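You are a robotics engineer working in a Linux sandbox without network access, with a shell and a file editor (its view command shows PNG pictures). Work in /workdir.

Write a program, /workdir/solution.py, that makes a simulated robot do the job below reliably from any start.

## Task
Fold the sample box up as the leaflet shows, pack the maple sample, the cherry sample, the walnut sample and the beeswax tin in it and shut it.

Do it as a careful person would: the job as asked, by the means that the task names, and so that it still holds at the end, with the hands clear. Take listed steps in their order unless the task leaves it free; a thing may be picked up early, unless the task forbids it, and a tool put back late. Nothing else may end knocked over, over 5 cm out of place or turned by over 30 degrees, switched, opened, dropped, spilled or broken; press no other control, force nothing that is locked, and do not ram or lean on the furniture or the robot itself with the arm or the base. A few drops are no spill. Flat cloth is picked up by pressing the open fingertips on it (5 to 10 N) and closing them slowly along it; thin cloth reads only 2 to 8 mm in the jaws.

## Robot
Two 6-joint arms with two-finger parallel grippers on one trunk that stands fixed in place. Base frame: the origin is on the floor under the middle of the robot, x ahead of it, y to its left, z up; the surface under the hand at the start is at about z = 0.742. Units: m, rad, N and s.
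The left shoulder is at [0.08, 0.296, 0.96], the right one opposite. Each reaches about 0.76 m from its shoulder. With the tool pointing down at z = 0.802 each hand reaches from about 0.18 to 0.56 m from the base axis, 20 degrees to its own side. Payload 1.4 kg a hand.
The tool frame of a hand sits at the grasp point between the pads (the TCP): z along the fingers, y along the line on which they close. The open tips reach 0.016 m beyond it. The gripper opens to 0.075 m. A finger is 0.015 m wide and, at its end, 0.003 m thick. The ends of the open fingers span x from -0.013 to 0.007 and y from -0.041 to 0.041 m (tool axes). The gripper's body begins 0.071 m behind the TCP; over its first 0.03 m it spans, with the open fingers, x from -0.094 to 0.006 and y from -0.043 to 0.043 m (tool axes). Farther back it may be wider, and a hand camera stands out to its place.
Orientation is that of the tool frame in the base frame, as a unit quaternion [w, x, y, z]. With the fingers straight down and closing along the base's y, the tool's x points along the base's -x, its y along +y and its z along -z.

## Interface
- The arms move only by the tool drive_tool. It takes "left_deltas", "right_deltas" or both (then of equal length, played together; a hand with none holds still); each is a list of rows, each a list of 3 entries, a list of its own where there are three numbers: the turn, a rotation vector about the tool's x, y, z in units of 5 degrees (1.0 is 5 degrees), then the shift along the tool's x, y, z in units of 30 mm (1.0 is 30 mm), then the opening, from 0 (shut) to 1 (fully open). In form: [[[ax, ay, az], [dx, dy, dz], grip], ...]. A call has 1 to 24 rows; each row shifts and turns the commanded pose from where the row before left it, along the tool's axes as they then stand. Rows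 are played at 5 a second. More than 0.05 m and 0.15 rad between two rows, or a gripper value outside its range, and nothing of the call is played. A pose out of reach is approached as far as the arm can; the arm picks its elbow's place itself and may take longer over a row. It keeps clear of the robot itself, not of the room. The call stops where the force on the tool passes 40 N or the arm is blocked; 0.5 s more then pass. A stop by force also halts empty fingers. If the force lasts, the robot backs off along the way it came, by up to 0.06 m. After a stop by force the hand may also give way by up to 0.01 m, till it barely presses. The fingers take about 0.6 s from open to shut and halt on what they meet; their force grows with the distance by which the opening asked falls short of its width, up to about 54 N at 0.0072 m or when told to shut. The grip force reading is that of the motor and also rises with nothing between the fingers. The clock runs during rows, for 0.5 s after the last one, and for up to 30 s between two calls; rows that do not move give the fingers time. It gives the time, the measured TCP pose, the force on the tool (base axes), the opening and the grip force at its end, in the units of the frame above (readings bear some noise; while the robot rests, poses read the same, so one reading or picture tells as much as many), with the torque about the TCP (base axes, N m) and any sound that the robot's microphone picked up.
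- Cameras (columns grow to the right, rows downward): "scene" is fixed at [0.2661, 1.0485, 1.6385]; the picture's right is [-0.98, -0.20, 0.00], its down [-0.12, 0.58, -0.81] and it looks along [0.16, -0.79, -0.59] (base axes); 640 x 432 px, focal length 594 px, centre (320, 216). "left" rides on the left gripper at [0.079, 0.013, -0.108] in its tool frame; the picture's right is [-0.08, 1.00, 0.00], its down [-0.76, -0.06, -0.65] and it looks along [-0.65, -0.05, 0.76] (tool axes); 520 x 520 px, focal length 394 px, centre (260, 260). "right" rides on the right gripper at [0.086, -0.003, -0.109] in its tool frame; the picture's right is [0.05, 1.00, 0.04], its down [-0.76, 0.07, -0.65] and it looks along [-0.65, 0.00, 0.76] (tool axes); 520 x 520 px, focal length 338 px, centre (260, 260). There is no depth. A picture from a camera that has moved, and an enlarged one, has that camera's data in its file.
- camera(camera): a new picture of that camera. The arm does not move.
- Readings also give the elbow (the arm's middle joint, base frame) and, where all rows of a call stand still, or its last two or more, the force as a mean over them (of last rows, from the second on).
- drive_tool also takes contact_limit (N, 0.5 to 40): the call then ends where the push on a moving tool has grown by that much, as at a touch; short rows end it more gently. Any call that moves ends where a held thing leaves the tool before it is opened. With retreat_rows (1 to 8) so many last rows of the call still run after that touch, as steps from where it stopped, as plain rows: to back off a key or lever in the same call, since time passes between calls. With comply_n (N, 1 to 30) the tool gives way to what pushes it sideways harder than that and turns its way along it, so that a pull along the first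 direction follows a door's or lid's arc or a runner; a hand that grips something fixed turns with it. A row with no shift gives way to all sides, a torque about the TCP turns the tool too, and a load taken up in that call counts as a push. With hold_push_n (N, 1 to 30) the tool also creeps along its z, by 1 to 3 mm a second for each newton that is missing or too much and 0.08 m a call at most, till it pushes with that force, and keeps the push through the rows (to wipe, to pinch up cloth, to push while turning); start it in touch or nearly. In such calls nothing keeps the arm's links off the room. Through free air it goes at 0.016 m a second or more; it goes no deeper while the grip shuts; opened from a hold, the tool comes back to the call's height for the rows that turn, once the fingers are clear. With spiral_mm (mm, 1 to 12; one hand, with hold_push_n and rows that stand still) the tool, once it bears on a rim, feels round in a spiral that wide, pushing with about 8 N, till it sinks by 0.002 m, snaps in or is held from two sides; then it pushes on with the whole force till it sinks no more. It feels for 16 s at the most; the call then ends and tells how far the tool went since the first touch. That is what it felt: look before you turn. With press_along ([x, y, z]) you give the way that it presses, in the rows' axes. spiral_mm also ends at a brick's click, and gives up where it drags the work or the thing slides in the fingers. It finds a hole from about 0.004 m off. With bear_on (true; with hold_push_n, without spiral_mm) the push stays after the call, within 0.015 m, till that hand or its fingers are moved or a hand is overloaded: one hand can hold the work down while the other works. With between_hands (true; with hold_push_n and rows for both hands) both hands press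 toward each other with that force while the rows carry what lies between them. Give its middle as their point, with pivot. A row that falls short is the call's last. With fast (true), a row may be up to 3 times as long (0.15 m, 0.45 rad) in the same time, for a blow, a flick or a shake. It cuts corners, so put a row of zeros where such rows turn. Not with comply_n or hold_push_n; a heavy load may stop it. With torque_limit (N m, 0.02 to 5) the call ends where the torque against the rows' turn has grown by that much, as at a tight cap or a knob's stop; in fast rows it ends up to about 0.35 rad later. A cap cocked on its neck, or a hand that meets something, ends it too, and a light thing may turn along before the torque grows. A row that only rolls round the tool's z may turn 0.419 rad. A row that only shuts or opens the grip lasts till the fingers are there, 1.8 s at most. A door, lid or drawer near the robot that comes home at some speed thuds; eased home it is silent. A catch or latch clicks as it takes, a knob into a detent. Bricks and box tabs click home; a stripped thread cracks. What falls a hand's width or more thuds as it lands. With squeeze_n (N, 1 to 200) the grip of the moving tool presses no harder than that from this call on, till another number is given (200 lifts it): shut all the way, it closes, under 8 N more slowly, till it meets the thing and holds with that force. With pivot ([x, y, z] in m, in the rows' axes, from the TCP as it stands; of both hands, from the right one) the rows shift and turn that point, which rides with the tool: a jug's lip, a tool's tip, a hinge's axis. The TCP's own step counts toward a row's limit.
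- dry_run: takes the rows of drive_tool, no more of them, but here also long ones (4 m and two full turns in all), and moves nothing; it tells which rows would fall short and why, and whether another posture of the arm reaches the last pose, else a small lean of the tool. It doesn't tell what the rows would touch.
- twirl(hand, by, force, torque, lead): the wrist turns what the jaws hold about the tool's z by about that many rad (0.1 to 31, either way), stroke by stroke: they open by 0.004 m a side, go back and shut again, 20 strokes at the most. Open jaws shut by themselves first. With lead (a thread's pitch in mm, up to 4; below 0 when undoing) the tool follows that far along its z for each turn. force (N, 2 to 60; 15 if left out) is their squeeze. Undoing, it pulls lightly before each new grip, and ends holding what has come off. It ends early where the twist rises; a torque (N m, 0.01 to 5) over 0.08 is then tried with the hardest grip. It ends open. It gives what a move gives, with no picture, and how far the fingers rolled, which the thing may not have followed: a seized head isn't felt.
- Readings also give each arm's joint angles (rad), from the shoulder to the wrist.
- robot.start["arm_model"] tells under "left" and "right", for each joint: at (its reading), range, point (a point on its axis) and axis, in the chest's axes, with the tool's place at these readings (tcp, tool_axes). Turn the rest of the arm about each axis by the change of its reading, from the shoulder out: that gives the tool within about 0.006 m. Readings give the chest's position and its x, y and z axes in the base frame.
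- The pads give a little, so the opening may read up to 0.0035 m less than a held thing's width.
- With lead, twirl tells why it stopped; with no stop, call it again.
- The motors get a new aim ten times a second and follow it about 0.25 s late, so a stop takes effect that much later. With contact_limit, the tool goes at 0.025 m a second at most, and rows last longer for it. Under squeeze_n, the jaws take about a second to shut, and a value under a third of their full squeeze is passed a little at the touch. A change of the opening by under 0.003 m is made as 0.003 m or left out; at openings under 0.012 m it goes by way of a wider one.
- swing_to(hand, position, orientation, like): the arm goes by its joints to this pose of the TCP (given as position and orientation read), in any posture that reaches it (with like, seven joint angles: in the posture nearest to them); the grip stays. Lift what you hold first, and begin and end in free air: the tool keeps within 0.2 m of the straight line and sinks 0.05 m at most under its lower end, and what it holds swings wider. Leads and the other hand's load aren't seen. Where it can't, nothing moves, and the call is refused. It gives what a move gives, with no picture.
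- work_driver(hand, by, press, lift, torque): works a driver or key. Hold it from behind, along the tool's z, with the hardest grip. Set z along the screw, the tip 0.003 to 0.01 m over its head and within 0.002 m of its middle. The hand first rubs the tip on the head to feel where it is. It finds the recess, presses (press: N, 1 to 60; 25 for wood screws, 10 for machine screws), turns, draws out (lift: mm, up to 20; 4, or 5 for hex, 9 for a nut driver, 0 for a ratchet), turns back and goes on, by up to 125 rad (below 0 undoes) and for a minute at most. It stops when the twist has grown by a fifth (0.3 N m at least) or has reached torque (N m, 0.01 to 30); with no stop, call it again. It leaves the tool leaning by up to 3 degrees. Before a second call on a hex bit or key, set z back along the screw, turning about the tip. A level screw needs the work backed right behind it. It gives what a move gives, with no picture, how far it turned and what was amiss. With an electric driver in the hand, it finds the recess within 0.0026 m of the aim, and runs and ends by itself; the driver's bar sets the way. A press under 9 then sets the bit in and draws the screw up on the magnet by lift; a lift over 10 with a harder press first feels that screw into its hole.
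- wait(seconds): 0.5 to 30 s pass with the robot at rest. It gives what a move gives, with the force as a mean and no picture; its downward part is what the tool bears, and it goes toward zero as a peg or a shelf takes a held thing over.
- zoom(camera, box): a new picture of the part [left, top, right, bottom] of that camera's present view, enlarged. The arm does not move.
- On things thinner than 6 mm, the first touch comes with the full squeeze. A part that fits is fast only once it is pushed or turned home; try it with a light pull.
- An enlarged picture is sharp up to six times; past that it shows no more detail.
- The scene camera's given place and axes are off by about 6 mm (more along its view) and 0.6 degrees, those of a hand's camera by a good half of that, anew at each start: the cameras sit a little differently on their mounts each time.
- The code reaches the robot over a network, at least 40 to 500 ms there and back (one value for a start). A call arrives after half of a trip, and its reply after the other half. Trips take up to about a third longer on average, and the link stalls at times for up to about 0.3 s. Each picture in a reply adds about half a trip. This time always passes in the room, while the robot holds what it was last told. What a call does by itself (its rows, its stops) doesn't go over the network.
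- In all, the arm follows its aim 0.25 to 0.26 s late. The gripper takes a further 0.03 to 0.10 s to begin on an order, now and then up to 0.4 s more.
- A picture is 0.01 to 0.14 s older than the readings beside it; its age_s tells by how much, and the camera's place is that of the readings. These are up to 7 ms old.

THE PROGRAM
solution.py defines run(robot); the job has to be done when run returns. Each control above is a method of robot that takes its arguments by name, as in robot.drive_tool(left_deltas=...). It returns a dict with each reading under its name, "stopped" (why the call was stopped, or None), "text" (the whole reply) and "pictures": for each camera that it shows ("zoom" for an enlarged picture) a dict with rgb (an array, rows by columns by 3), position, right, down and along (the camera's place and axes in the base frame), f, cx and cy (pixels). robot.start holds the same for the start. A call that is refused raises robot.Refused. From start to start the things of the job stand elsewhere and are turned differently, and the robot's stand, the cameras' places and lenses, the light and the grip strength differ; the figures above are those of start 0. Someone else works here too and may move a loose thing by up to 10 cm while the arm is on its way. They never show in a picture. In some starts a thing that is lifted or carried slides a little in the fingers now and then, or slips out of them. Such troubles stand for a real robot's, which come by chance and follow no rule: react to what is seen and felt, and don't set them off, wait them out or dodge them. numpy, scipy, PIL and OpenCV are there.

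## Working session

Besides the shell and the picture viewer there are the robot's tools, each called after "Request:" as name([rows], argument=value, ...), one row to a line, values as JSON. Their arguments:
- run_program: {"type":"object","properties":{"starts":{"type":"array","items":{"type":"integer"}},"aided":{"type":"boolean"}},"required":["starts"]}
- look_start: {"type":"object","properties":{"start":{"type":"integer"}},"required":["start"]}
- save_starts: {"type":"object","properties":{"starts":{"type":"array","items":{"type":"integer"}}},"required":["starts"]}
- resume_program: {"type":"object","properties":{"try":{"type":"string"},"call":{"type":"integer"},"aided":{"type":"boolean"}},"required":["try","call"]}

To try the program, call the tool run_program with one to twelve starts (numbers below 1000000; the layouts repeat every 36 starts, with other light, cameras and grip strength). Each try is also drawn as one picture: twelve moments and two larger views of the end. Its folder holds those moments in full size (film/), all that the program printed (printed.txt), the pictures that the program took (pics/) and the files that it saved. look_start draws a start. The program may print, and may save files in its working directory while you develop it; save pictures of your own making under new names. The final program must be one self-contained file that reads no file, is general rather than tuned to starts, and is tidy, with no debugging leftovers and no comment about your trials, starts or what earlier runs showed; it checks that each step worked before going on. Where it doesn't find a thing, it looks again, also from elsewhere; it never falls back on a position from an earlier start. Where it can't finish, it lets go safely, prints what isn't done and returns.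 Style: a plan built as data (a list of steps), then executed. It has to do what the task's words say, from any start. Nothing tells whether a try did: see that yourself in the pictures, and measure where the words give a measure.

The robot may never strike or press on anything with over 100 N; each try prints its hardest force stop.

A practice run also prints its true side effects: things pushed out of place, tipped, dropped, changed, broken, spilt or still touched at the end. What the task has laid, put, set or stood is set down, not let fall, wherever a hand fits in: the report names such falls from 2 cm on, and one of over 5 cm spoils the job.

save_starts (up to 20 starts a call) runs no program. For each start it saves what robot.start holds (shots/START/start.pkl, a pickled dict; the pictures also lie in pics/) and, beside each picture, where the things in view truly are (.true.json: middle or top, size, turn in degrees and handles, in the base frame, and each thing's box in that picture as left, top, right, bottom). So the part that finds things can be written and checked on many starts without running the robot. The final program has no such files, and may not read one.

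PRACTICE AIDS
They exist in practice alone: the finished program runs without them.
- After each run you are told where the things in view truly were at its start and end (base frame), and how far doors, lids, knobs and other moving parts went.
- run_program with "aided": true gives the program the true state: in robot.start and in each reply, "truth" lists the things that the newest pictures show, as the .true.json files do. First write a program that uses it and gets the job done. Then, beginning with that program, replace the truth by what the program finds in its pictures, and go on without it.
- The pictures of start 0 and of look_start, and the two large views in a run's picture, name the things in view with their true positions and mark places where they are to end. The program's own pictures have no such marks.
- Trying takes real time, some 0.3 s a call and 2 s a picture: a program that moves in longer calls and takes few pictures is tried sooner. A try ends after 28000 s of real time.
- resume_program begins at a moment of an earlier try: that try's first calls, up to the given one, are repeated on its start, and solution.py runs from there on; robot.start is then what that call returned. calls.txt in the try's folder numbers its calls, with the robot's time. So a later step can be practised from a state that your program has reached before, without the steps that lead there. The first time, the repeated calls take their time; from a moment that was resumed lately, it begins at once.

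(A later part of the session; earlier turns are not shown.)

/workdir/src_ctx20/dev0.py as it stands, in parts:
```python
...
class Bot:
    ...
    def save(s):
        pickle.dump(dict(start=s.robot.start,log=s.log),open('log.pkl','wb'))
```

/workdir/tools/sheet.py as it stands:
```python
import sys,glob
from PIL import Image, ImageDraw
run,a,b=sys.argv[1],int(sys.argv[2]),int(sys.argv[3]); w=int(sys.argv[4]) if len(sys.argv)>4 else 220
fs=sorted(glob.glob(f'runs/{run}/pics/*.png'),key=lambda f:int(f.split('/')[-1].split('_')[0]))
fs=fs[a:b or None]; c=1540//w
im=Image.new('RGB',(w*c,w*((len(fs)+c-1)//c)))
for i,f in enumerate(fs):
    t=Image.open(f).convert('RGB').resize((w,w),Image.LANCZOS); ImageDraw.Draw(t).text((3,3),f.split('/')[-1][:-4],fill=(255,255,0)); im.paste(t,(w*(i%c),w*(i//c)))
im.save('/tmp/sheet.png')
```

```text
truly, at the start (base frame, m): sample box middle [0.416, -0.013, 0.746], turned 171.0 degrees; maple sample middle [0.688, 0.142, 0.753], turned -80.0 degrees; sample box inside top [0.416, -0.015, 0.748], turned 171.0 degrees; cherry sample middle [0.434, 0.31, 0.753], turned 58.0 degrees; walnut sample middle [0.451, 0.216, 0.753], turned 180.0 degrees; beeswax tin middle [0.439, -0.433, 0.755], turned -97.0 degrees; sample box right back ear middle [0.279, -0.1, 0.746], turned to 0.0 degrees (shut 90.0, open 0.0); sample box right side middle [0.295, 0.006, 0.746], turned to 0.0 degrees (shut 90.0, open 0.0); sample box right lid wing middle [0.273, -0.206, 0.746], turned to 0.0 degrees (shut 90.0, open 0.0); sample box back wall middle [0.4, -0.119, 0.746], turned to -0.0 degrees (shut 90.0, open 0.0); sample box lid middle [0.384, -0.22, 0.746], turned to 0.0 degrees (shut 90.0, open 0.0); sample box right front ear middle [0.312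, 0.112, 0.746], turned to -0.0 degrees (shut 90.0, open 0.0); sample box lid flap middle [0.369, -0.316, 0.746], turned to 0.0 degrees (shut 90.0, open 0.0); sample box front wall middle [0.432, 0.093, 0.746], turned to -0.0 degrees (shut 90.0, open 0.0); sample box left back ear middle [0.52, -0.137, 0.746], turned to 0.0 degrees (shut 90.0, open 0.0); sample box left lid wing middle [0.494, -0.24, 0.746], turned to 0.0 degrees (shut 90.0, open 0.0)
truly, at the end (base frame, m): sample box middle [0.388, 0.001, 0.746], turned -179.0 degrees; sample box wall top middle [0.386, 0.079, 0.798], turned to 81.7 degrees (shut 90.0, open 0.0); sample box back wall middle [0.39, -0.082, 0.772], turned to 87.7 degrees (shut 90.0, open 0.0); sample box front wall middle [0.386, 0.083, 0.772], turned to 89.5 degrees (shut 90.0, open 0.0); sample box inner wall middle [0.386, 0.076, 0.773], turned to 97.4 degrees (shut 90.0, open 0.0); sample box lid flap middle [0.387, 0.071, 0.769], turned to 85.0 degrees (shut 90.0, open 0.0); sample box right lid wing middle [0.296, -0.006, 0.774], turned to 88.5 degrees (shut 90.0, open 0.0); sample box right side middle [0.292, -0.001, 0.772], turned to 90.0 degrees (shut 90.0, open 0.0); sample box lid middle [0.388, -0.006, 0.794], turned to 94.8 degrees (shut 90.0, open 0.0)
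truly, parts that move: sample box right back ear turns from 90 (shut) to 0 (open) degrees: 0 at the start, -50.7 to 164.9 on the way, 89.5 at the end; sample box right side turns from 90 (shut) to 0 (open) degrees: 0 at the start, 0 to 152.4 on the way, 90 at the end; sample box right lid wing turns from 90 (shut) to 0 (open) degrees: 0 at the start, 0 to 172 on the way, 88.5 at the end; sample box back wall turns from 90 (shut) to 0 (open) degrees: -0 at the start, -11.4 to 90.5 on the way, 87.7 at the end; sample box lid turns from 90 (shut) to 0 (open) degrees: 0 at the start, -4.5 to 94.8 on the way, 94.8 at the end; sample box right front ear turns from 90 (shut) to 0 (open) degrees: -0 at the start, -43.3 to 170.2 on the way, 89.6 at the end; sample box lid flap turns from 90 (shut) to 0 (open) degrees: 0 at the start, 0 to 89.3 on the way, 85 at the end; sample box front wall turns from 90 (shut) to 0 (open) degrees: -0 at the start, -0.1 to 90.6 on the way, 89.5 at the end
The box is folded, packed and shut.

start 131: the program ran to its end; ended at 1378 s after 701 calls; force stops 0; side effects: none; picture: runs/139_start131/film.png
truly, at the start (base frame, m): sample box middle [0.413, 0.062, 0.742], turned -172.0 degrees; maple sample middle [0.621, 0.225, 0.75], turned 70.0 degrees; sample box inside top [0.413, 0.06, 0.744], turned -172.0 degrees; cherry sample middle [0.506, 0.387, 0.75], turned -74.0 degrees; walnut sample middle [0.402, 0.336, 0.75], turned -149.0 degrees; beeswax tin middle [0.541, -0.367, 0.751], turned -25.0 degrees; sample box right back ear middle [0.307, -0.061, 0.742], turned to 0.0 degrees (shut 90.0, open 0.0); sample box inner wall middle [0.39, 0.224, 0.742], turned to -0.0 degrees (shut 90.0, open 0.0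); sample box right lid wing middle [0.332, -0.164, 0.742], turned to 0.0 degrees (shut 90.0, open 0.0); sample box right side middle [0.292, 0.045, 0.742], turned to 0.0 degrees (shut 90.0, open 0.0); sample box wall top middle [0.394, 0.196, 0.742], turned to -0.0 degrees (shut 90.0, open 0.0); sample box front wall middle [0.398, 0.168, 0.742], turned to -0.0 degrees (shut 90.0, open 0.0); sample box back wall middle [0.428, -0.045, 0.742], turned to -0.0 degrees (shut 90.0, open 0.0); sample box right front ear middle [0.278, 0.151, 0.742], turned to -0.0 degrees (shut 90.0, open 0.0); sample box lid middle [0.442, -0.146, 0.742], turned to 0.0 degrees (shut 90.0, open 0.0); sample box left front ear middle [0.519, 0.185, 0.742], turned to -0.0 degrees (shut 90.0, open 0.0)
truly, at the end (base frame, m): sample box back wall middle [0.402, -0.088, 0.768], turned to 87.7 degrees (shut 90.0, open 0.0); sample box wall top middle [0.409, 0.073, 0.794], turned to 84.2 degrees (shut 90.0, open 0.0); sample box front wall middle [0.41, 0.076, 0.768], turned to 89.5 degrees (shut 90.0, open 0.0); sample box right lid wing middle [0.314, -0.006, 0.77], turned to 92.1 degrees (shut 90.0, open 0.0); sample box inner wall middle [0.409, 0.069, 0.769], turned to 94.9 degrees (shut 90.0, open 0.0); sample box right side middle [0.309, -0.001, 0.768], turned to 89.7 degrees (shut 90.0, open 0.0); sample box lid flap middle [0.409, 0.065, 0.765], turned to 85.0 degrees (shut 90.0, open 0.0); sample box lid middle [0.405, -0.012, 0.79], turned to 94.8 degrees (shut 90.0, open 0.0)
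truly, parts that move: sample box right back ear turns from 90 (shut) to 0 (open) degrees: 0 at the start, -46.6 to 169 on the way, 89.5 at the end; sample box inner wall turns from 90 (shut) to 0 (open) degrees: -0 at the start, -0 to 110 on the way, 94.9 at the end; sample box right lid wing turns from 90 (shut) to 0 (open) degrees: 0 at the start, 0 to 172 on the way, 92.1 at the end; sample box right side turns from 90 (shut) to 0 (open) degrees: 0 at the start, 0 to 151.4 on the way, 89.7 at the end; sample box wall top turns from 90 (shut) to 0 (open) degrees: -0 at the start, -0 to 98.4 on the way, 84.2 at the end; sample box front wall turns from 90 (shut) to 0 (open) degrees: -0 at the start, -0.7 to 90.6 on the way, 89.5 at the end; sample box back wall turns from 90 (shut) to 0 (open) degrees: -0 at the start, -11.4 to 90.5 on the way, 87.7 at the end; sample box right front ear turns from 90 (shut) to 0 (open) degrees: -0 at the start, -39.1 to 169.3 on the way, 89.6 at the end
The box is folded, packed and shut.

start 132: the program ran to its end; ended at 1330 s after 709 calls; force stops 0; side effects: none; picture: runs/139_start132/film.png
truly, at the start (base frame, m): sample box middle [0.335, 0.054, 0.741], turned -165.0 degrees; maple sample middle [0.348, 0.4, 0.749], turned -75.0 degrees; sample box inside top [0.336, 0.052, 0.743], turned -165.0 degrees; cherry sample middle [0.576, 0.198, 0.749], turned 0.0 degrees; walnut sample middle [0.496, 0.39, 0.749], turned 169.0 degrees; beeswax tin middle [0.428, -0.366, 0.749], turned -86.0 degrees; sample box right back ear middle [0.244, -0.08, 0.741], turned to 0.0 degrees (shut 90.0, open 0.0); sample box inner wall middle [0.294, 0.213, 0.741], turned to -0.0 degrees (shut 90.0, open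 0.0); sample box wall top middle [0.301, 0.185, 0.741], turned to -0.0 degrees (shut 90.0, open 0.0); sample box right side middle [0.217, 0.023, 0.741], turned to 0.0 degrees (shut 90.0, open 0.0); sample box back wall middle [0.362, -0.05, 0.741], turned to -0.0 degrees (shut 90.0, open 0.0); sample box front wall middle [0.308, 0.158, 0.741], turned to -0.0 degrees (shut 90.0, open 0.0); sample box left front ear middle [0.426, 0.188, 0.741], turned to -0.0 degrees (shut 90.0, open 0.0); sample box right lid wing middle [0.281, -0.18, 0.741], turned to 0.0 degrees (shut 90.0, open 0.0); sample box lid middle [0.388, -0.149, 0.741], turned to 0.0 degrees (shut 90.0, open 0.0); sample box right front ear middle [0.19, 0.127, 0.741], turned to -0.0 degrees (shut 90.0, open 0.0)
truly, at the end (base frame, m): sample box back wall middle [0.396, -0.085, 0.767], turned to 87.7 degrees (shut 90.0, open 0.0); sample box wall top middle [0.404, 0.076, 0.793], turned to 80.6 degrees (shut 90.0, open 0.0); sample box front wall middle [0.404, 0.079, 0.767], turned to 89.5 degrees (shut 90.0, open 0.0); sample box inner wall middle [0.404, 0.072, 0.768], turned to 98.4 degrees (shut 90.0, open 0.0); sample box lid flap middle [0.404, 0.068, 0.765], turned to 85.0 degrees (shut 90.0, open 0.0); sample box right lid wing middle [0.308, -0.002, 0.769], turned to 91.0 degrees (shut 90.0, open 0.0); sample box right side middle [0.304, 0.003, 0.767], turned to 90.5 degrees (shut 90.0, open 0.0); sample box lid middle [0.4, -0.009, 0.789], turned to 94.8 degrees (shut 90.0, open 0.0)
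truly, parts that move: sample box right back ear turns from 90 (shut) to 0 (open) degrees: 0 at the start, -53.8 to 168.2 on the way, 89.5 at the end; sample box inner wall turns from 90 (shut) to 0 (open) degrees: -0 at the start, -0 to 110 on the way, 98.4 at the end; sample box wall top turns from 90 (shut) to 0 (open) degrees: -0 at the start, -0 to 98.5 on the way, 80.6 at the end; sample box right side turns from 90 (shut) to 0 (open) degrees: 0 at the start, 0 to 154.4 on the way, 90.5 at the end; sample box back wall turns from 90 (shut) to 0 (open) degrees: -0 at the start, -10.2 to 90.5 on the way, 87.7 at the end; sample box front wall turns from 90 (shut) to 0 (open) degrees: -0 at the start, -0 to 90.6 on the way, 89.5 at the end; sample box left front ear turns from 90 (shut) to 0 (open) degrees: -0 at the start, -26.3 to 166.4 on the way, 89.6 at the end; sample box right lid wing turns from 90 (shut) to 0 (open) degrees: 0 at the start, 0 to 172 on the way, 91 at the end
The box is folded, packed and shut.
```

```bash
cd /workdir; cat > tools/ends.py <<'E'
import sys,glob
from PIL import Image, ImageDraw
runs=sorted(glob.glob(f'runs/{sys.argv[1]}_start*')); w=300
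im=Image.new('RGB',(w*6,w*((len(runs)+2)//3)))
for i,r in enumerate(runs):
    fs=sorted(glob.glob(r+'/pics/*.png'),key=lambda f:int(f.split('/')[-1].split('_')[0]))
    kinds=[f.split('_')[-1][:-4] for f in fs]
    k=max(j for j in range(2,len(fs)) if kinds[j]=='zoom' and {kinds[j-1],kinds[j-2]}=={'left','right'})
    for n,f in enumerate((fs[k],fs[-2])):
        t=Image.open(f).convert('RGB').resize((w,w),Image.LANCZOS); ImageDraw.Draw(t).text((3,3),r.split('start')[1]+' '+f.split('/')[-1][:-4],fill=(255,255,0))
        im.paste(t,(w*(2*(i%3)+n),w*(i//3)))
im.save('/tmp/ends.png')
E
python3 tools/ends.py 139
```

```text
(no output)
```

View /tmp/ends.png

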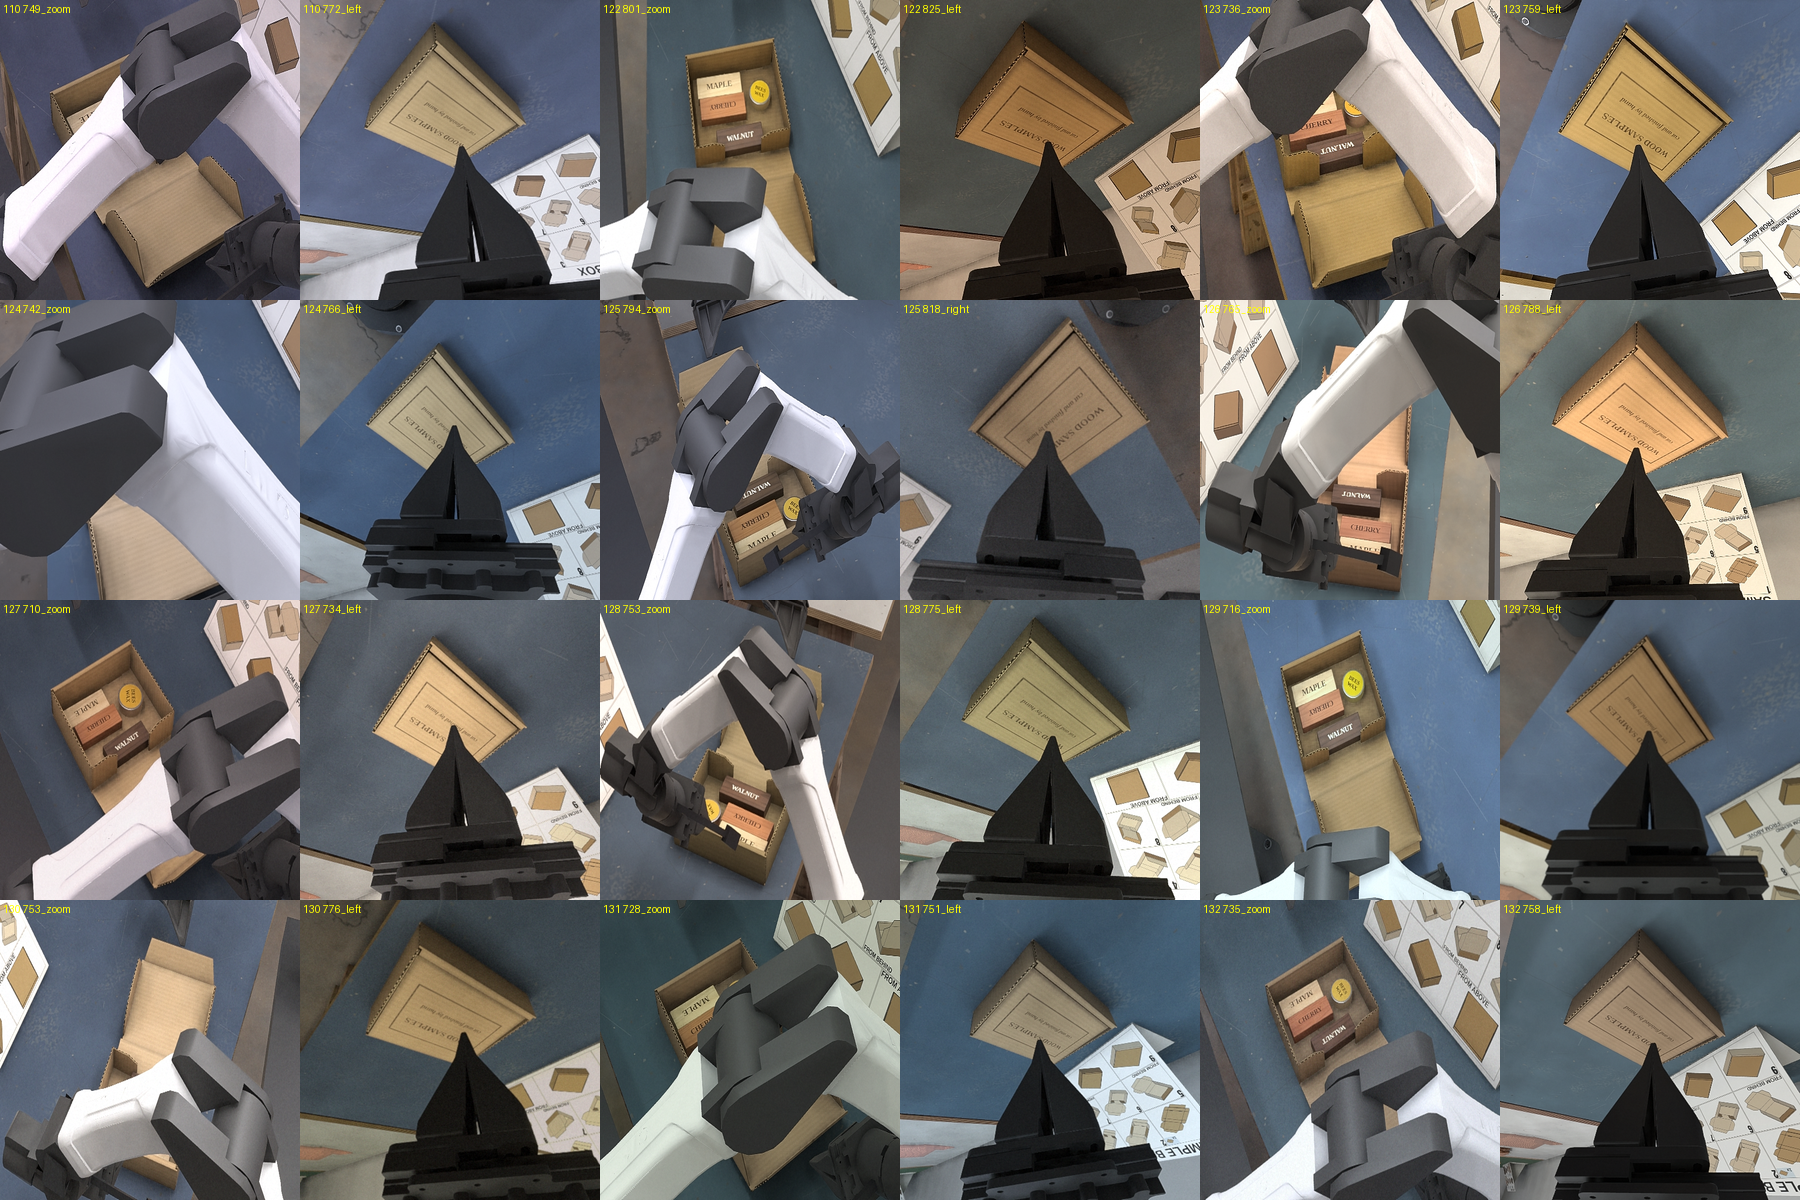

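```bash
cd /workdir; cat > tools/ends2.py <<'E'
import sys,glob
from PIL import Image, ImageDraw
runs=[f'runs/{sys.argv[1]}_start{s}' for s in sys.argv[2:]] or sorted(glob.glob(f'runs/{sys.argv[1]}_start*')); w=300
im=Image.new('RGB',(w*6,w*((len(runs)+1)//2)))
for i,r in enumerate(runs):
    fs=sorted(glob.glob(r+'/pics/*.png'),key=lambda f:int(f.split('/')[-1].split('_')[0]))
    kinds=[f.split('_')[-1][:-4] for f in fs]
    k=max(j for j in range(2,len(fs)) if kinds[j]=='zoom' and {kinds[j-1],kinds[j-2]}=={'left','right'})
    for n,f in enumerate(fs[k-3:k]):
        t=Image.open(f).convert('RGB').resize((w,w),Image.LANCZOS); ImageDraw.Draw(t).text((3,3),r.split('start')[1]+' '+f.split('/')[-1][:-4],fill=(255,255,0))
        im.paste(t,(w*(3*(i%2)+n),w*(i//2)))
im.save('/tmp/ends.png')
E
python3 tools/ends2.py 139 110 124 126 130 131; python3 tools/sheet.py 139_start129 26 40 220
```

```text
(no output)
```

View /tmp/ends.png

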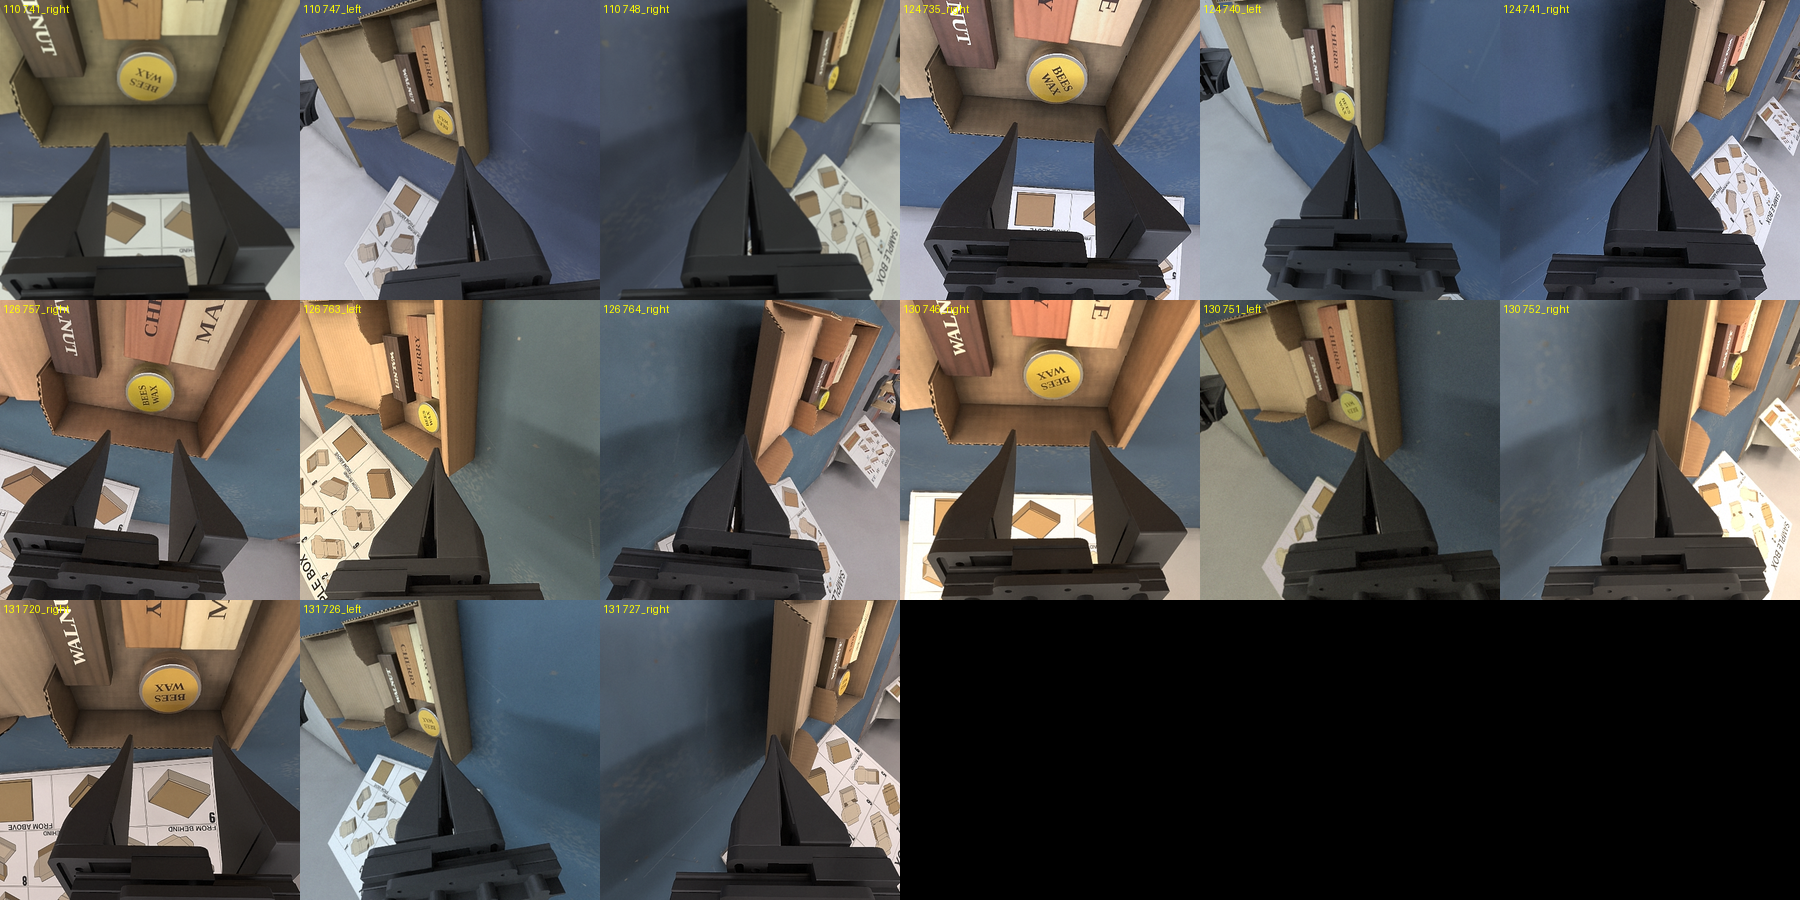

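View /tmp/sheet.png

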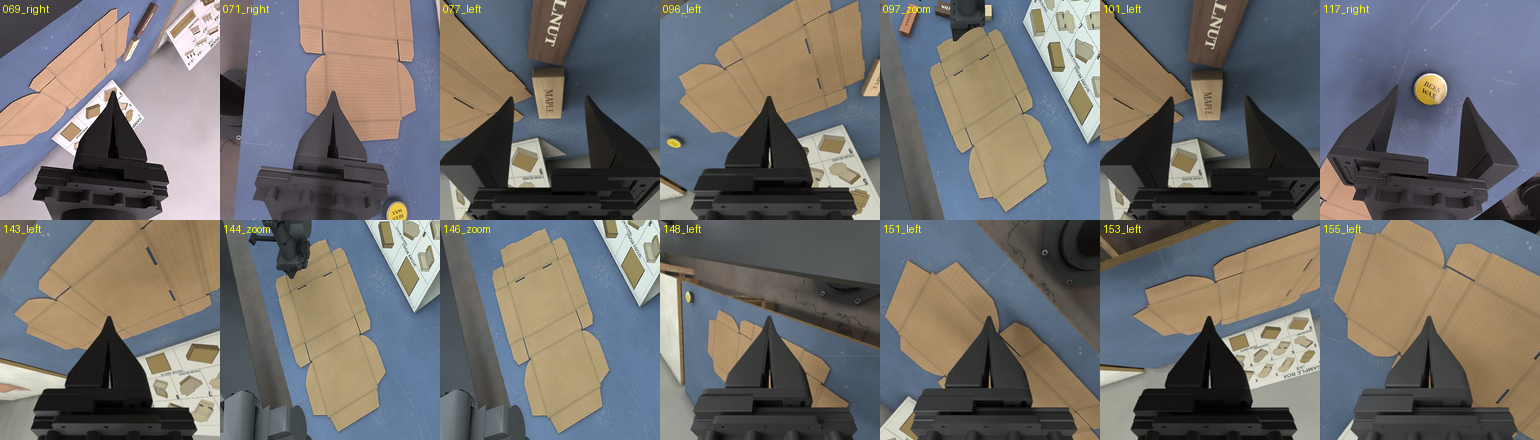

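Request:
run_program(starts=[133,134,135,136,137,138,139,140,141,142,143,144])

```text
start 133: the program ran to its end; ended at 1348 s after 717 calls; force stops 0; side effects: none; picture: runs/140_start133/film.png
truly, at the start (base frame, m): sample box middle [0.422, 0.059, 0.75], turned 162.0 degrees; maple sample middle [0.408, 0.451, 0.758], turned -149.0 degrees; sample box inside top [0.422, 0.057, 0.752], turned 162.0 degrees; cherry sample middle [0.647, 0.241, 0.758], turned 13.0 degrees; walnut sample middle [0.574, 0.362, 0.758], turned -89.0 degrees; sample box right back ear middle [0.273, -0.005, 0.75], turned to 0.0 degrees (shut 90.0, open 0.0); sample box right lid wing middle [0.251, -0.109, 0.75], turned to 0.0 degrees (shut 90.0, open 0.0); sample box back wall middle [0.389, -0.043, 0.75], turned to -0.0 degrees (shut 90.0, open 0.0); sample box lid middle [0.358, -0.14, 0.75], turned to -0.0 degrees (shut 90.0, open 0.0); sample box right side middle [0.306, 0.096, 0.75], turned to -0.0 degrees (shut 90.0, open 0.0); sample box right front ear middle [0.339, 0.199, 0.75], turned to -0.0 degrees (shut 90.0, open 0.0); sample box lid flap middle [0.329, -0.233, 0.75], turned to 0.0 degrees (shut 90.0, open 0.0); sample box left lid wing middle [0.464, -0.177, 0.75], turned to 0.0 degrees (shut 90.0, open 0.0); sample box left back ear middle [0.506, -0.08, 0.75], turned to 0.0 degrees (shut 90.0, open 0.0); sample box front wall middle [0.455, 0.161, 0.75], turned to -0.0 degrees (shut 90.0, open 0.0); sample box wall top middle [0.464, 0.189, 0.75], turned to -0.0 degrees (shut 90.0, open 0.0)
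truly, at the end (base frame, m): sample box middle [0.4, -0.001, 0.75], turned -179.0 degrees; sample box right back ear middle [0.334, -0.081, 0.776], turned to 89.5 degrees (shut 90.0, open 0.0); sample box wall top middle [0.398, 0.077, 0.802], turned to 81.0 degrees (shut 90.0, open 0.0); sample box back wall middle [0.402, -0.084, 0.776], turned to 87.7 degrees (shut 90.0, open 0.0); sample box front wall middle [0.398, 0.081, 0.776], turned to 89.5 degrees (shut 90.0, open 0.0); sample box inner wall middle [0.398, 0.074, 0.777], turned to 98.1 degrees (shut 90.0, open 0.0); sample box right lid wing middle [0.308, -0.008, 0.778], turned to 89.8 degrees (shut 90.0, open 0.0); sample box lid flap middle [0.399, 0.069, 0.773], turned to 85.0 degrees (shut 90.0, open 0.0); sample box right side middle [0.304, -0.004, 0.776], turned to 90.1 degrees (shut 90.0, open 0.0); sample box lid middle [0.401, -0.008, 0.798], turned to 94.8 degrees (shut 90.0, open 0.0)
truly, parts that move: sample box right back ear turns from 90 (shut) to 0 (open) degrees: 0 at the start, -76.4 to 167.7 on the way, 89.5 at the end; sample box right lid wing turns from 90 (shut) to 0 (open) degrees: 0 at the start, 0 to 172 on the way, 89.8 at the end; sample box back wall turns from 90 (shut) to 0 (open) degrees: -0 at the start, -1.6 to 90.5 on the way, 87.7 at the end; sample box lid turns from 90 (shut) to 0 (open) degrees: -0 at the start, -1.2 to 94.8 on the way, 94.8 at the end; sample box right side turns from 90 (shut) to 0 (open) degrees: -0 at the start, -0 to 160.6 on the way, 90.1 at the end; sample box right front ear turns from 90 (shut) to 0 (open) degrees: -0 at the start, -74.6 to 169 on the way, 89.6 at the end; sample box lid flap turns from 90 (shut) to 0 (open) degrees: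 0 at the start, 0 to 90.7 on the way, 85 at the end; sample box left lid wing turns from 90 (shut) to 0 (open) degrees: 0 at the start, 0 to 172 on the way, 92.3 at the end
Trouble at the step 'set the things to pack aside': an arm was stopped on its way.
The box is folded, packed and shut.

start 134: the program ran to its end; ended at 1323 s after 691 calls; force stops 0; side effects: none; picture: runs/140_start134/film.png
truly, at the start (base frame, m): sample box middle [0.355, 0.128, 0.748], turned 156.0 degrees; maple sample middle [0.309, 0.48, 0.756], turned -41.0 degrees; sample box inside top [0.354, 0.127, 0.75], turned 156.0 degrees; cherry sample middle [0.435, 0.434, 0.756], turned 92.0 degrees; walnut sample middle [0.317, 0.358, 0.756], turned -170.0 degrees; beeswax tin middle [0.33, -0.442, 0.757], turned -40.0 degrees; sample box back wall middle [0.312, 0.03, 0.748], turned to -0.0 degrees (shut 90.0, open 0.0); sample box lid middle [0.271, -0.064, 0.748], turned to -0.0 degrees (shut 90.0, open 0.0); sample box right lid wing middle [0.167, -0.022, 0.748], turned to 0.0 degrees (shut 90.0, open 0.0); sample box right back ear middle [0.2, 0.079, 0.748], turned to 0.0 degrees (shut 90.0, open 0.0); sample box left lid wing middle [0.372, -0.111, 0.748], turned to 0.0 degrees (shut 90.0, open 0.0); sample box right front ear middle [0.286, 0.275, 0.748], turned to -0.0 degrees (shut 90.0, open 0.0); sample box lid flap middle [0.232, -0.153, 0.748], turned to 0.0 degrees (shut 90.0, open 0.0); sample box left back ear middle [0.424, -0.019, 0.748], turned to 0.0 degrees (shut 90.0, open 0.0); sample box right side middle [0.243, 0.177, 0.748], turned to 0.0 degrees (shut 90.0, open 0.0); sample box inner wall middle [0.421, 0.279, 0.748],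 turned to -0.0 degrees (shut 90.0, open 0.0)
truly, at the end (base frame, m): sample box middle [0.39, -0.004, 0.748], turned 178.0 degrees; sample box wall top middle [0.393, 0.074, 0.8], turned to 83.9 degrees (shut 90.0, open 0.0); sample box back wall middle [0.387, -0.087, 0.774], turned to 87.7 degrees (shut 90.0, open 0.0); sample box front wall middle [0.393, 0.078, 0.774], turned to 89.5 degrees (shut 90.0, open 0.0); sample box inner wall middle [0.393, 0.07, 0.775], turned to 95.3 degrees (shut 90.0, open 0.0); sample box lid flap middle [0.393, 0.066, 0.772], turned to 85.0 degrees (shut 90.0, open 0.0); sample box right lid wing middle [0.299, -0.005, 0.776], turned to 92.0 degrees (shut 90.0, open 0.0); sample box right side middle [0.294, 0.0, 0.774], turned to 89.7 degrees (shut 90.0, open 0.0); sample box lid middle [0.39, -0.011, 0.796], turned to 94.8 degrees (shut 90.0, open 0.0)
truly, parts that move: sample box back wall turns from 90 (shut) to 0 (open) degrees: -0 at the start, -8.6 to 90.5 on the way, 87.7 at the end; sample box lid turns from 90 (shut) to 0 (open) degrees: -0 at the start, -2.2 to 94.8 on the way, 94.8 at the end; sample box right lid wing turns from 90 (shut) to 0 (open) degrees: 0 at the start, -0.1 to 172 on the way, 92 at the end; sample box right back ear turns from 90 (shut) to 0 (open) degrees: 0 at the start, -47.8 to 169.8 on the way, 89.5 at the end; sample box left lid wing turns from 90 (shut) to 0 (open) degrees: 0 at the start, 0 to 172 on the way, 93.3 at the end; sample box right front ear turns from 90 (shut) to 0 (open) degrees: -0 at the start, -40.7 to 168.9 on the way, 89.6 at the end; sample box lid flap turns from 90 (shut) to 0 (open) degrees: 0 at the start, 0 to 99.2 on the way, 85 at the end; sample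 box left back ear turns from 90 (shut) to 0 (open) degrees: 0 at the start, -77 to 168.6 on the way, 89.5 at the end
The box is folded, packed and shut.

start 135: the program ran to its end; ended at 1684 s after 776 calls; force stops 0; side effects: none; picture: runs/140_start135/film.png
truly, at the start (base frame, m): sample box middle [0.387, 0.259, 0.739], turned -176.0 degrees; maple sample middle [0.623, 0.387, 0.746], turned 94.0 degrees; sample box inside top [0.388, 0.257, 0.74], turned -176.0 degrees; cherry sample middle [0.602, 0.555, 0.746], turned 133.0 degrees; walnut sample middle [0.368, 0.584, 0.746], turned 52.0 degrees; beeswax tin middle [0.432, -0.102, 0.747], turned -141.0 degrees; sample box right lid wing middle [0.293, 0.038, 0.739], turned to 0.0 degrees (shut 90.0, open 0.0); sample box inner wall middle [0.375, 0.423, 0.739], turned to -0.0 degrees (shut 90.0, open 0.0); sample box wall top middle [0.377, 0.394, 0.739], turned to -0.0 degrees (shut 90.0, open 0.0); sample box right front ear middle [0.257, 0.356, 0.739], turned to -0.0 degrees (shut 90.0, open 0.0); sample box front wall middle [0.379, 0.366, 0.739], turned to -0.0 degrees (shut 90.0, open 0.0); sample box right back ear middle [0.274, 0.143, 0.739], turned to 0.0 degrees (shut 90.0, open 0.0); sample box lid middle [0.404, 0.05, 0.739], turned to 0.0 degrees (shut 90.0, open 0.0); sample box lid flap middle [0.411, -0.047, 0.739], turned to 0.0 degrees (shut 90.0, open 0.0); sample box back wall middle [0.396, 0.152, 0.739], turned to -0.0 degrees (shut 90.0, open 0.0); sample box right side middle [0.266, 0.249, 0.739], turned to 0.0 degrees (shut 90.0, open 0.0)
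truly, at the end (base frame, m): sample box middle [0.4, -0.003, 0.739], turned 176.0 degrees; sample box right front ear middle [0.338, 0.079, 0.765], turned to 89.6 degrees (shut 90.0, open 0.0); sample box right back ear middle [0.327, -0.077, 0.765], turned to 89.5 degrees (shut 90.0, open 0.0); sample box wall top middle [0.405, 0.075, 0.791], turned to 78.9 degrees (shut 90.0, open 0.0); sample box front wall middle [0.405, 0.078, 0.765], turned to 89.6 degrees (shut 90.0, open 0.0); sample box back wall middle [0.395, -0.086, 0.765], turned to 87.7 degrees (shut 90.0, open 0.0); sample box inner wall middle [0.405, 0.071, 0.766], turned to 100.2 degrees (shut 90.0, open 0.0); sample box lid flap middle [0.405, 0.067, 0.762], turned to 85.0 degrees (shut 90.0, open 0.0); sample box right side middle [0.304, 0.003, 0.765], turned to 89.8 degrees (shut 90.0, open 0.0); sample box right lid wing middle [0.308, -0.002, 0.767], turned to 90.3 degrees (shut 90.0, open 0.0); sample box lid middle [0.4, -0.01, 0.787], turned to 94.8 degrees (shut 90.0, open 0.0)
truly, parts that move: sample box right lid wing turns from 90 (shut) to 0 (open) degrees: 0 at the start, -0.1 to 172 on the way, 90.3 at the end; sample box inner wall turns from 90 (shut) to 0 (open) degrees: -0 at the start, -0 to 108.4 on the way, 100.2 at the end; sample box wall top turns from 90 (shut) to 0 (open) degrees: -0 at the start, -0 to 98.5 on the way, 78.9 at the end; sample box right front ear turns from 90 (shut) to 0 (open) degrees: -0 at the start, -30.3 to 171.6 on the way, 89.6 at the end; sample box front wall turns from 90 (shut) to 0 (open) degrees: -0 at the start, -0.1 to 90.6 on the way, 89.6 at the end; sample box right back ear turns from 90 (shut) to 0 (open) degrees: 0 at the start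, -31.7 to 166.9 on the way, 89.5 at the end; sample box lid turns from 90 (shut) to 0 (open) degrees: 0 at the start, -3.8 to 94.8 on the way, 94.8 at the end; sample box lid flap turns from 90 (shut) to 0 (open) degrees: 0 at the start, 0 to 94.3 on the way, 85 at the end
Trouble at the step 'start the near wing's crease': the near wing stays flat.
The box is folded, packed and shut.

start 136: the program ran to its end; ended at 1410 s after 702 calls; force stops 0; side effects: none; picture: runs/140_start136/film.png
truly, at the start (base frame, m): sample box middle [0.515, 0.024, 0.734], turned 142.0 degrees; maple sample middle [0.423, 0.442, 0.741], turned 81.0 degrees; sample box inside top [0.514, 0.023, 0.735], turned 142.0 degrees; cherry sample middle [0.329, 0.464, 0.741], turned -65.0 degrees; walnut sample middle [0.643, 0.328, 0.741], turned 124.0 degrees; beeswax tin middle [0.458, -0.464, 0.742], turned -175.0 degrees; sample box lid flap middle [0.325, -0.216, 0.734], turned to 0.0 degrees (shut 90.0, open 0.0); sample box right side middle [0.42, 0.1, 0.734], turned to 0.0 degrees (shut 90.0, open 0.0); sample box right back ear middle [0.353, 0.017, 0.734], turned to 0.0 degrees (shut 90.0, open 0.0); sample box right front ear middle [0.487, 0.184, 0.734], turned to -0.0 degrees (shut 90.0, open 0.0); sample box left lid wing middle [0.471, -0.212, 0.734], turned to 0.0 degrees (shut 90.0, open 0.0); sample box right lid wing middle [0.296, -0.073, 0.734], turned to 0.0 degrees (shut 90.0, open 0.0); sample box lid middle [0.385, -0.14, 0.734], turned to 0.0 degrees (shut 90.0, open 0.0); sample box back wall middle [0.449, -0.06, 0.734], turned to -0.0 degrees (shut 90.0, open 0.0); sample box front wall middle [0.582, 0.108, 0.734], turned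 to -0.0 degrees (shut 90.0, open 0.0); sample box wall top middle [0.6, 0.131, 0.734], turned to -0.0 degrees (shut 90.0, open 0.0)
truly, at the end (base frame, m): sample box middle [0.4, 0.011, 0.734], turned 175.0 degrees; sample box wall top middle [0.406, 0.09, 0.785], turned to 85.2 degrees (shut 90.0, open 0.0); sample box right back ear middle [0.326, -0.061, 0.76], turned to 89.5 degrees (shut 90.0, open 0.0); sample box front wall middle [0.407, 0.093, 0.76], turned to 89.5 degrees (shut 90.0, open 0.0); sample box inner wall middle [0.406, 0.086, 0.76], turned to 94.0 degrees (shut 90.0, open 0.0); sample box back wall middle [0.394, -0.071, 0.76], turned to 87.7 degrees (shut 90.0, open 0.0); sample box lid flap middle [0.406, 0.081, 0.757], turned to 84.9 degrees (shut 90.0, open 0.0); sample box right side middle [0.304, 0.019, 0.76], turned to 89.8 degrees (shut 90.0, open 0.0); sample box right lid wing middle [0.308, 0.014, 0.762], turned to 90.1 degrees (shut 90.0, open 0.0); sample box lid middle [0.4, 0.004, 0.782], turned to 94.8 degrees (shut 90.0, open 0.0)
truly, parts that move: sample box lid flap turns from 90 (shut) to 0 (open) degrees: 0 at the start, 0 to 99.8 on the way, 84.9 at the end; sample box right side turns from 90 (shut) to 0 (open) degrees: 0 at the start, 0 to 150.8 on the way, 89.8 at the end; sample box right back ear turns from 90 (shut) to 0 (open) degrees: 0 at the start, -44.1 to 167.4 on the way, 89.5 at the end; sample box right front ear turns from 90 (shut) to 0 (open) degrees: -0 at the start, -38.1 to 168.8 on the way, 89.6 at the end; sample box left lid wing turns from 90 (shut) to 0 (open) degrees: 0 at the start, 0 to 172 on the way, 91.2 at the end; sample box right lid wing turns from 90 (shut) to 0 (open) degrees: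 0 at the start, 0 to 172 on the way, 90.1 at the end; sample box lid turns from 90 (shut) to 0 (open) degrees: 0 at the start, -4.4 to 94.8 on the way, 94.8 at the end; sample box back wall turns from 90 (shut) to 0 (open) degrees: -0 at the start, -11.1 to 90.5 on the way, 87.7 at the end
The box is folded, packed and shut.

start 137: the program ran to its end; ended at 1404 s after 703 calls; force stops 0; side effects: none; picture: runs/140_start137/film.png
truly, at the start (base frame, m): sample box middle [0.495, -0.093, 0.736], turned -13.0 degrees; maple sample middle [0.571, 0.311, 0.744], turned -71.0 degrees; sample box inside top [0.496, -0.091, 0.738], turned -13.0 degrees; cherry sample middle [0.433, 0.415, 0.744], turned 123.0 degrees; walnut sample middle [0.366, 0.303, 0.744], turned -88.0 degrees; beeswax tin middle [0.556, -0.432, 0.744], turned 58.0 degrees; sample box left side middle [0.376, -0.065, 0.736], turned to 0.0 degrees (shut 90.0, open 0.0); sample box left front ear middle [0.352, -0.17, 0.736], turned to -0.0 degrees (shut 90.0, open 0.0); sample box left back ear middle [0.4, 0.039, 0.736], turned to 0.0 degrees (shut 90.0, open 0.0); sample box front wall middle [0.471, -0.197, 0.736], turned to -0.0 degrees (shut 90.0, open 0.0); sample box wall top middle [0.464, -0.225, 0.736], turned to -0.0 degrees (shut 90.0, open 0.0); sample box inner wall middle [0.458, -0.253, 0.736], turned to -0.0 degrees (shut 90.0, open 0.0); sample box back wall middle [0.519, 0.012, 0.736], turned to -0.0 degrees (shut 90.0, open 0.0); sample box left lid wing middle [0.434, 0.14, 0.736], turned to 0.0 degrees (shut 90.0, open 0.0); sample box right side middle [0.614, -0.12, 0.736], turned to 0.0 degrees (shut 90.0, open 0.0); sample box right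 front ear middle [0.59, -0.225, 0.736], turned to -0.0 degrees (shut 90.0, open 0.0)
truly, at the end (base frame, m): sample box middle [0.429, -0.02, 0.736], turned 0.0 degrees; maple sample middle [0.399, -0.066, 0.747], turned -1.0 degrees; sample box inside top [0.429, -0.018, 0.738], turned 0.0 degrees; cherry sample middle [0.399, -0.024, 0.747], turned 180.0 degrees; walnut sample middle [0.427, 0.034, 0.747], turned 0.0 degrees; beeswax tin middle [0.482, -0.037, 0.747], turned 60.0 degrees; sample box left front ear middle [0.362, -0.098, 0.762], turned to 89.6 degrees (shut 90.0, open 0.0); sample box left back ear middle [0.361, 0.058, 0.762], turned to 89.5 degrees (shut 90.0, open 0.0); sample box wall top middle [0.429, -0.098, 0.788], turned to 83.2 degrees (shut 90.0, open 0.0); sample box front wall middle [0.429, -0.102, 0.762], turned to 89.5 degrees (shut 90.0, open 0.0); sample box inner wall middle [0.429, -0.095, 0.763], turned to 96.4 degrees (shut 90.0, open 0.0); sample box lid flap middle [0.429, -0.09, 0.759], turned to 84.5 degrees (shut 90.0, open 0.0); sample box back wall middle [0.429, 0.063, 0.762], turned to 87.7 degrees (shut 90.0, open 0.0); sample box left side middle [0.332, -0.02, 0.762], turned to 89.9 degrees (shut 90.0, open 0.0); sample box left lid wing middle [0.338, -0.016, 0.764], turned to 93.6 degrees (shut 90.0, open 0.0)
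truly, parts that move: sample box left side turns from 90 (shut) to 0 (open) degrees: 0 at the start, 0 to 151 on the way, 89.9 at the end; sample box left front ear turns from 90 (shut) to 0 (open) degrees: -0 at the start, -38.1 to 166.8 on the way, 89.6 at the end; sample box left back ear turns from 90 (shut) to 0 (open) degrees: 0 at the start, -45.6 to 168.5 on the way, 89.5 at the end; sample box front wall turns from 90 (shut) to 0 (open) degrees: -0 at the start, -0.1 to 90.6 on the way, 89.5 at the end; sample box wall top turns from 90 (shut) to 0 (open) degrees: -0 at the start, -0 to 98.5 on the way, 83.2 at the end; sample box inner wall turns from 90 (shut) to 0 (open) degrees: -0 at the start, -0 to 108.5 on the way, 96.4 at the end; sample box back wall turns from 90 (shut) to 0 (open) degrees: -0 at the start, -1.7 to 90.5 on the way, 87.7 at the end; sample box left lid wing turns from 90 (shut) to 0 (open) degrees: 0 at the start, -0.1 to 172 on the way, 93.6 at the end
The box is folded, packed and shut.

start 138: the program ran to its end; ended at 1582 s after 778 calls; force stops 0; side effects: none; picture: runs/140_start138/film.png
truly, at the start (base frame, m): sample box middle [0.374, 0.158, 0.737], turned 160.0 degrees; maple sample middle [0.434, 0.499, 0.744], turned 114.0 degrees; sample box inside top [0.373, 0.157, 0.739], turned 160.0 degrees; cherry sample middle [0.571, 0.445, 0.744], turned 175.0 degrees; walnut sample middle [0.31, 0.452, 0.744], turned 98.0 degrees; beeswax tin middle [0.566, -0.253, 0.745], turned 55.0 degrees; sample box lid middle [0.303, -0.038, 0.737], turned to -0.0 degrees (shut 90.0, open 0.0); sample box back wall middle [0.337, 0.058, 0.737], turned to -0.0 degrees (shut 90.0, open 0.0);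 sample box right lid wing middle [0.197, -0.003, 0.737], turned to 0.0 degrees (shut 90.0, open 0.0); sample box right back ear middle [0.223, 0.1, 0.737], turned to 0.0 degrees (shut 90.0, open 0.0); sample box right front ear middle [0.296, 0.301, 0.737], turned to -0.0 degrees (shut 90.0, open 0.0); sample box lid flap middle [0.269, -0.13, 0.737], turned to 0.0 degrees (shut 90.0, open 0.0); sample box inner wall middle [0.43, 0.313, 0.737], turned to -0.0 degrees (shut 90.0, open 0.0); sample box wall top middle [0.42, 0.286, 0.737], turned to -0.0 degrees (shut 90.0, open 0.0); sample box left lid wing middle [0.406, -0.079, 0.737], turned to 0.0 degrees (shut 90.0, open 0.0); sample box right side middle [0.259, 0.2, 0.737], turned to 0.0 degrees (shut 90.0, open 0.0)
truly, at the end (base frame, m): sample box middle [0.4, -0.004, 0.737], turned -178.0 degrees; sample box wall top middle [0.397, 0.075, 0.789], turned to 81.2 degrees (shut 90.0, open 0.0); sample box back wall middle [0.403, -0.086, 0.763], turned to 87.7 degrees (shut 90.0, open 0.0); sample box front wall middle [0.397, 0.078, 0.763], turned to 89.5 degrees (shut 90.0, open 0.0); sample box inner wall middle [0.397, 0.071, 0.764], turned to 97.9 degrees (shut 90.0, open 0.0); sample box lid flap middle [0.397, 0.066, 0.761], turned to 85.0 degrees (shut 90.0, open 0.0); sample box right lid wing middle [0.309, -0.012, 0.765], turned to 90.8 degrees (shut 90.0, open 0.0); sample box right side middle [0.304, -0.007, 0.763], turned to 90.7 degrees (shut 90.0, open 0.0); sample box lid middle [0.4, -0.011, 0.785], turned to 94.8 degrees (shut 90.0, open 0.0)
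truly, parts that move: sample box lid turns from 90 (shut) to 0 (open) degrees: -0 at the start, -3 to 94.8 on the way, 94.8 at the end; sample box back wall turns from 90 (shut) to 0 (open) degrees: -0 at the start, -9.5 to 90.5 on the way, 87.7 at the end; sample box right lid wing turns from 90 (shut) to 0 (open) degrees: 0 at the start, 0 to 172 on the way, 90.8 at the end; sample box right back ear turns from 90 (shut) to 0 (open) degrees: 0 at the start, -45.6 to 170.7 on the way, 89.5 at the end; sample box right front ear turns from 90 (shut) to 0 (open) degrees: -0 at the start, -39.6 to 171 on the way, 89.6 at the end; sample box lid flap turns from 90 (shut) to 0 (open) degrees: 0 at the start, 0 to 99 on the way, 85 at the end; sample box inner wall turns from 90 (shut) to 0 (open) degrees: -0 at the start, -0 to 108.2 on the way, 97.9 at the end; sample box wall top turns from 90 (shut) to 0 (open) degrees: -0 at the start, -0 to 97.4 on the way, 81.2 at the end
Trouble at the step 'start the wall top's crease': the wall top stays flat.
The box is folded, packed and shut.

start 139: the program ran to its end; ended at 1652 s after 740 calls; force stops 0; side effects: none; picture: runs/140_start139/film.png
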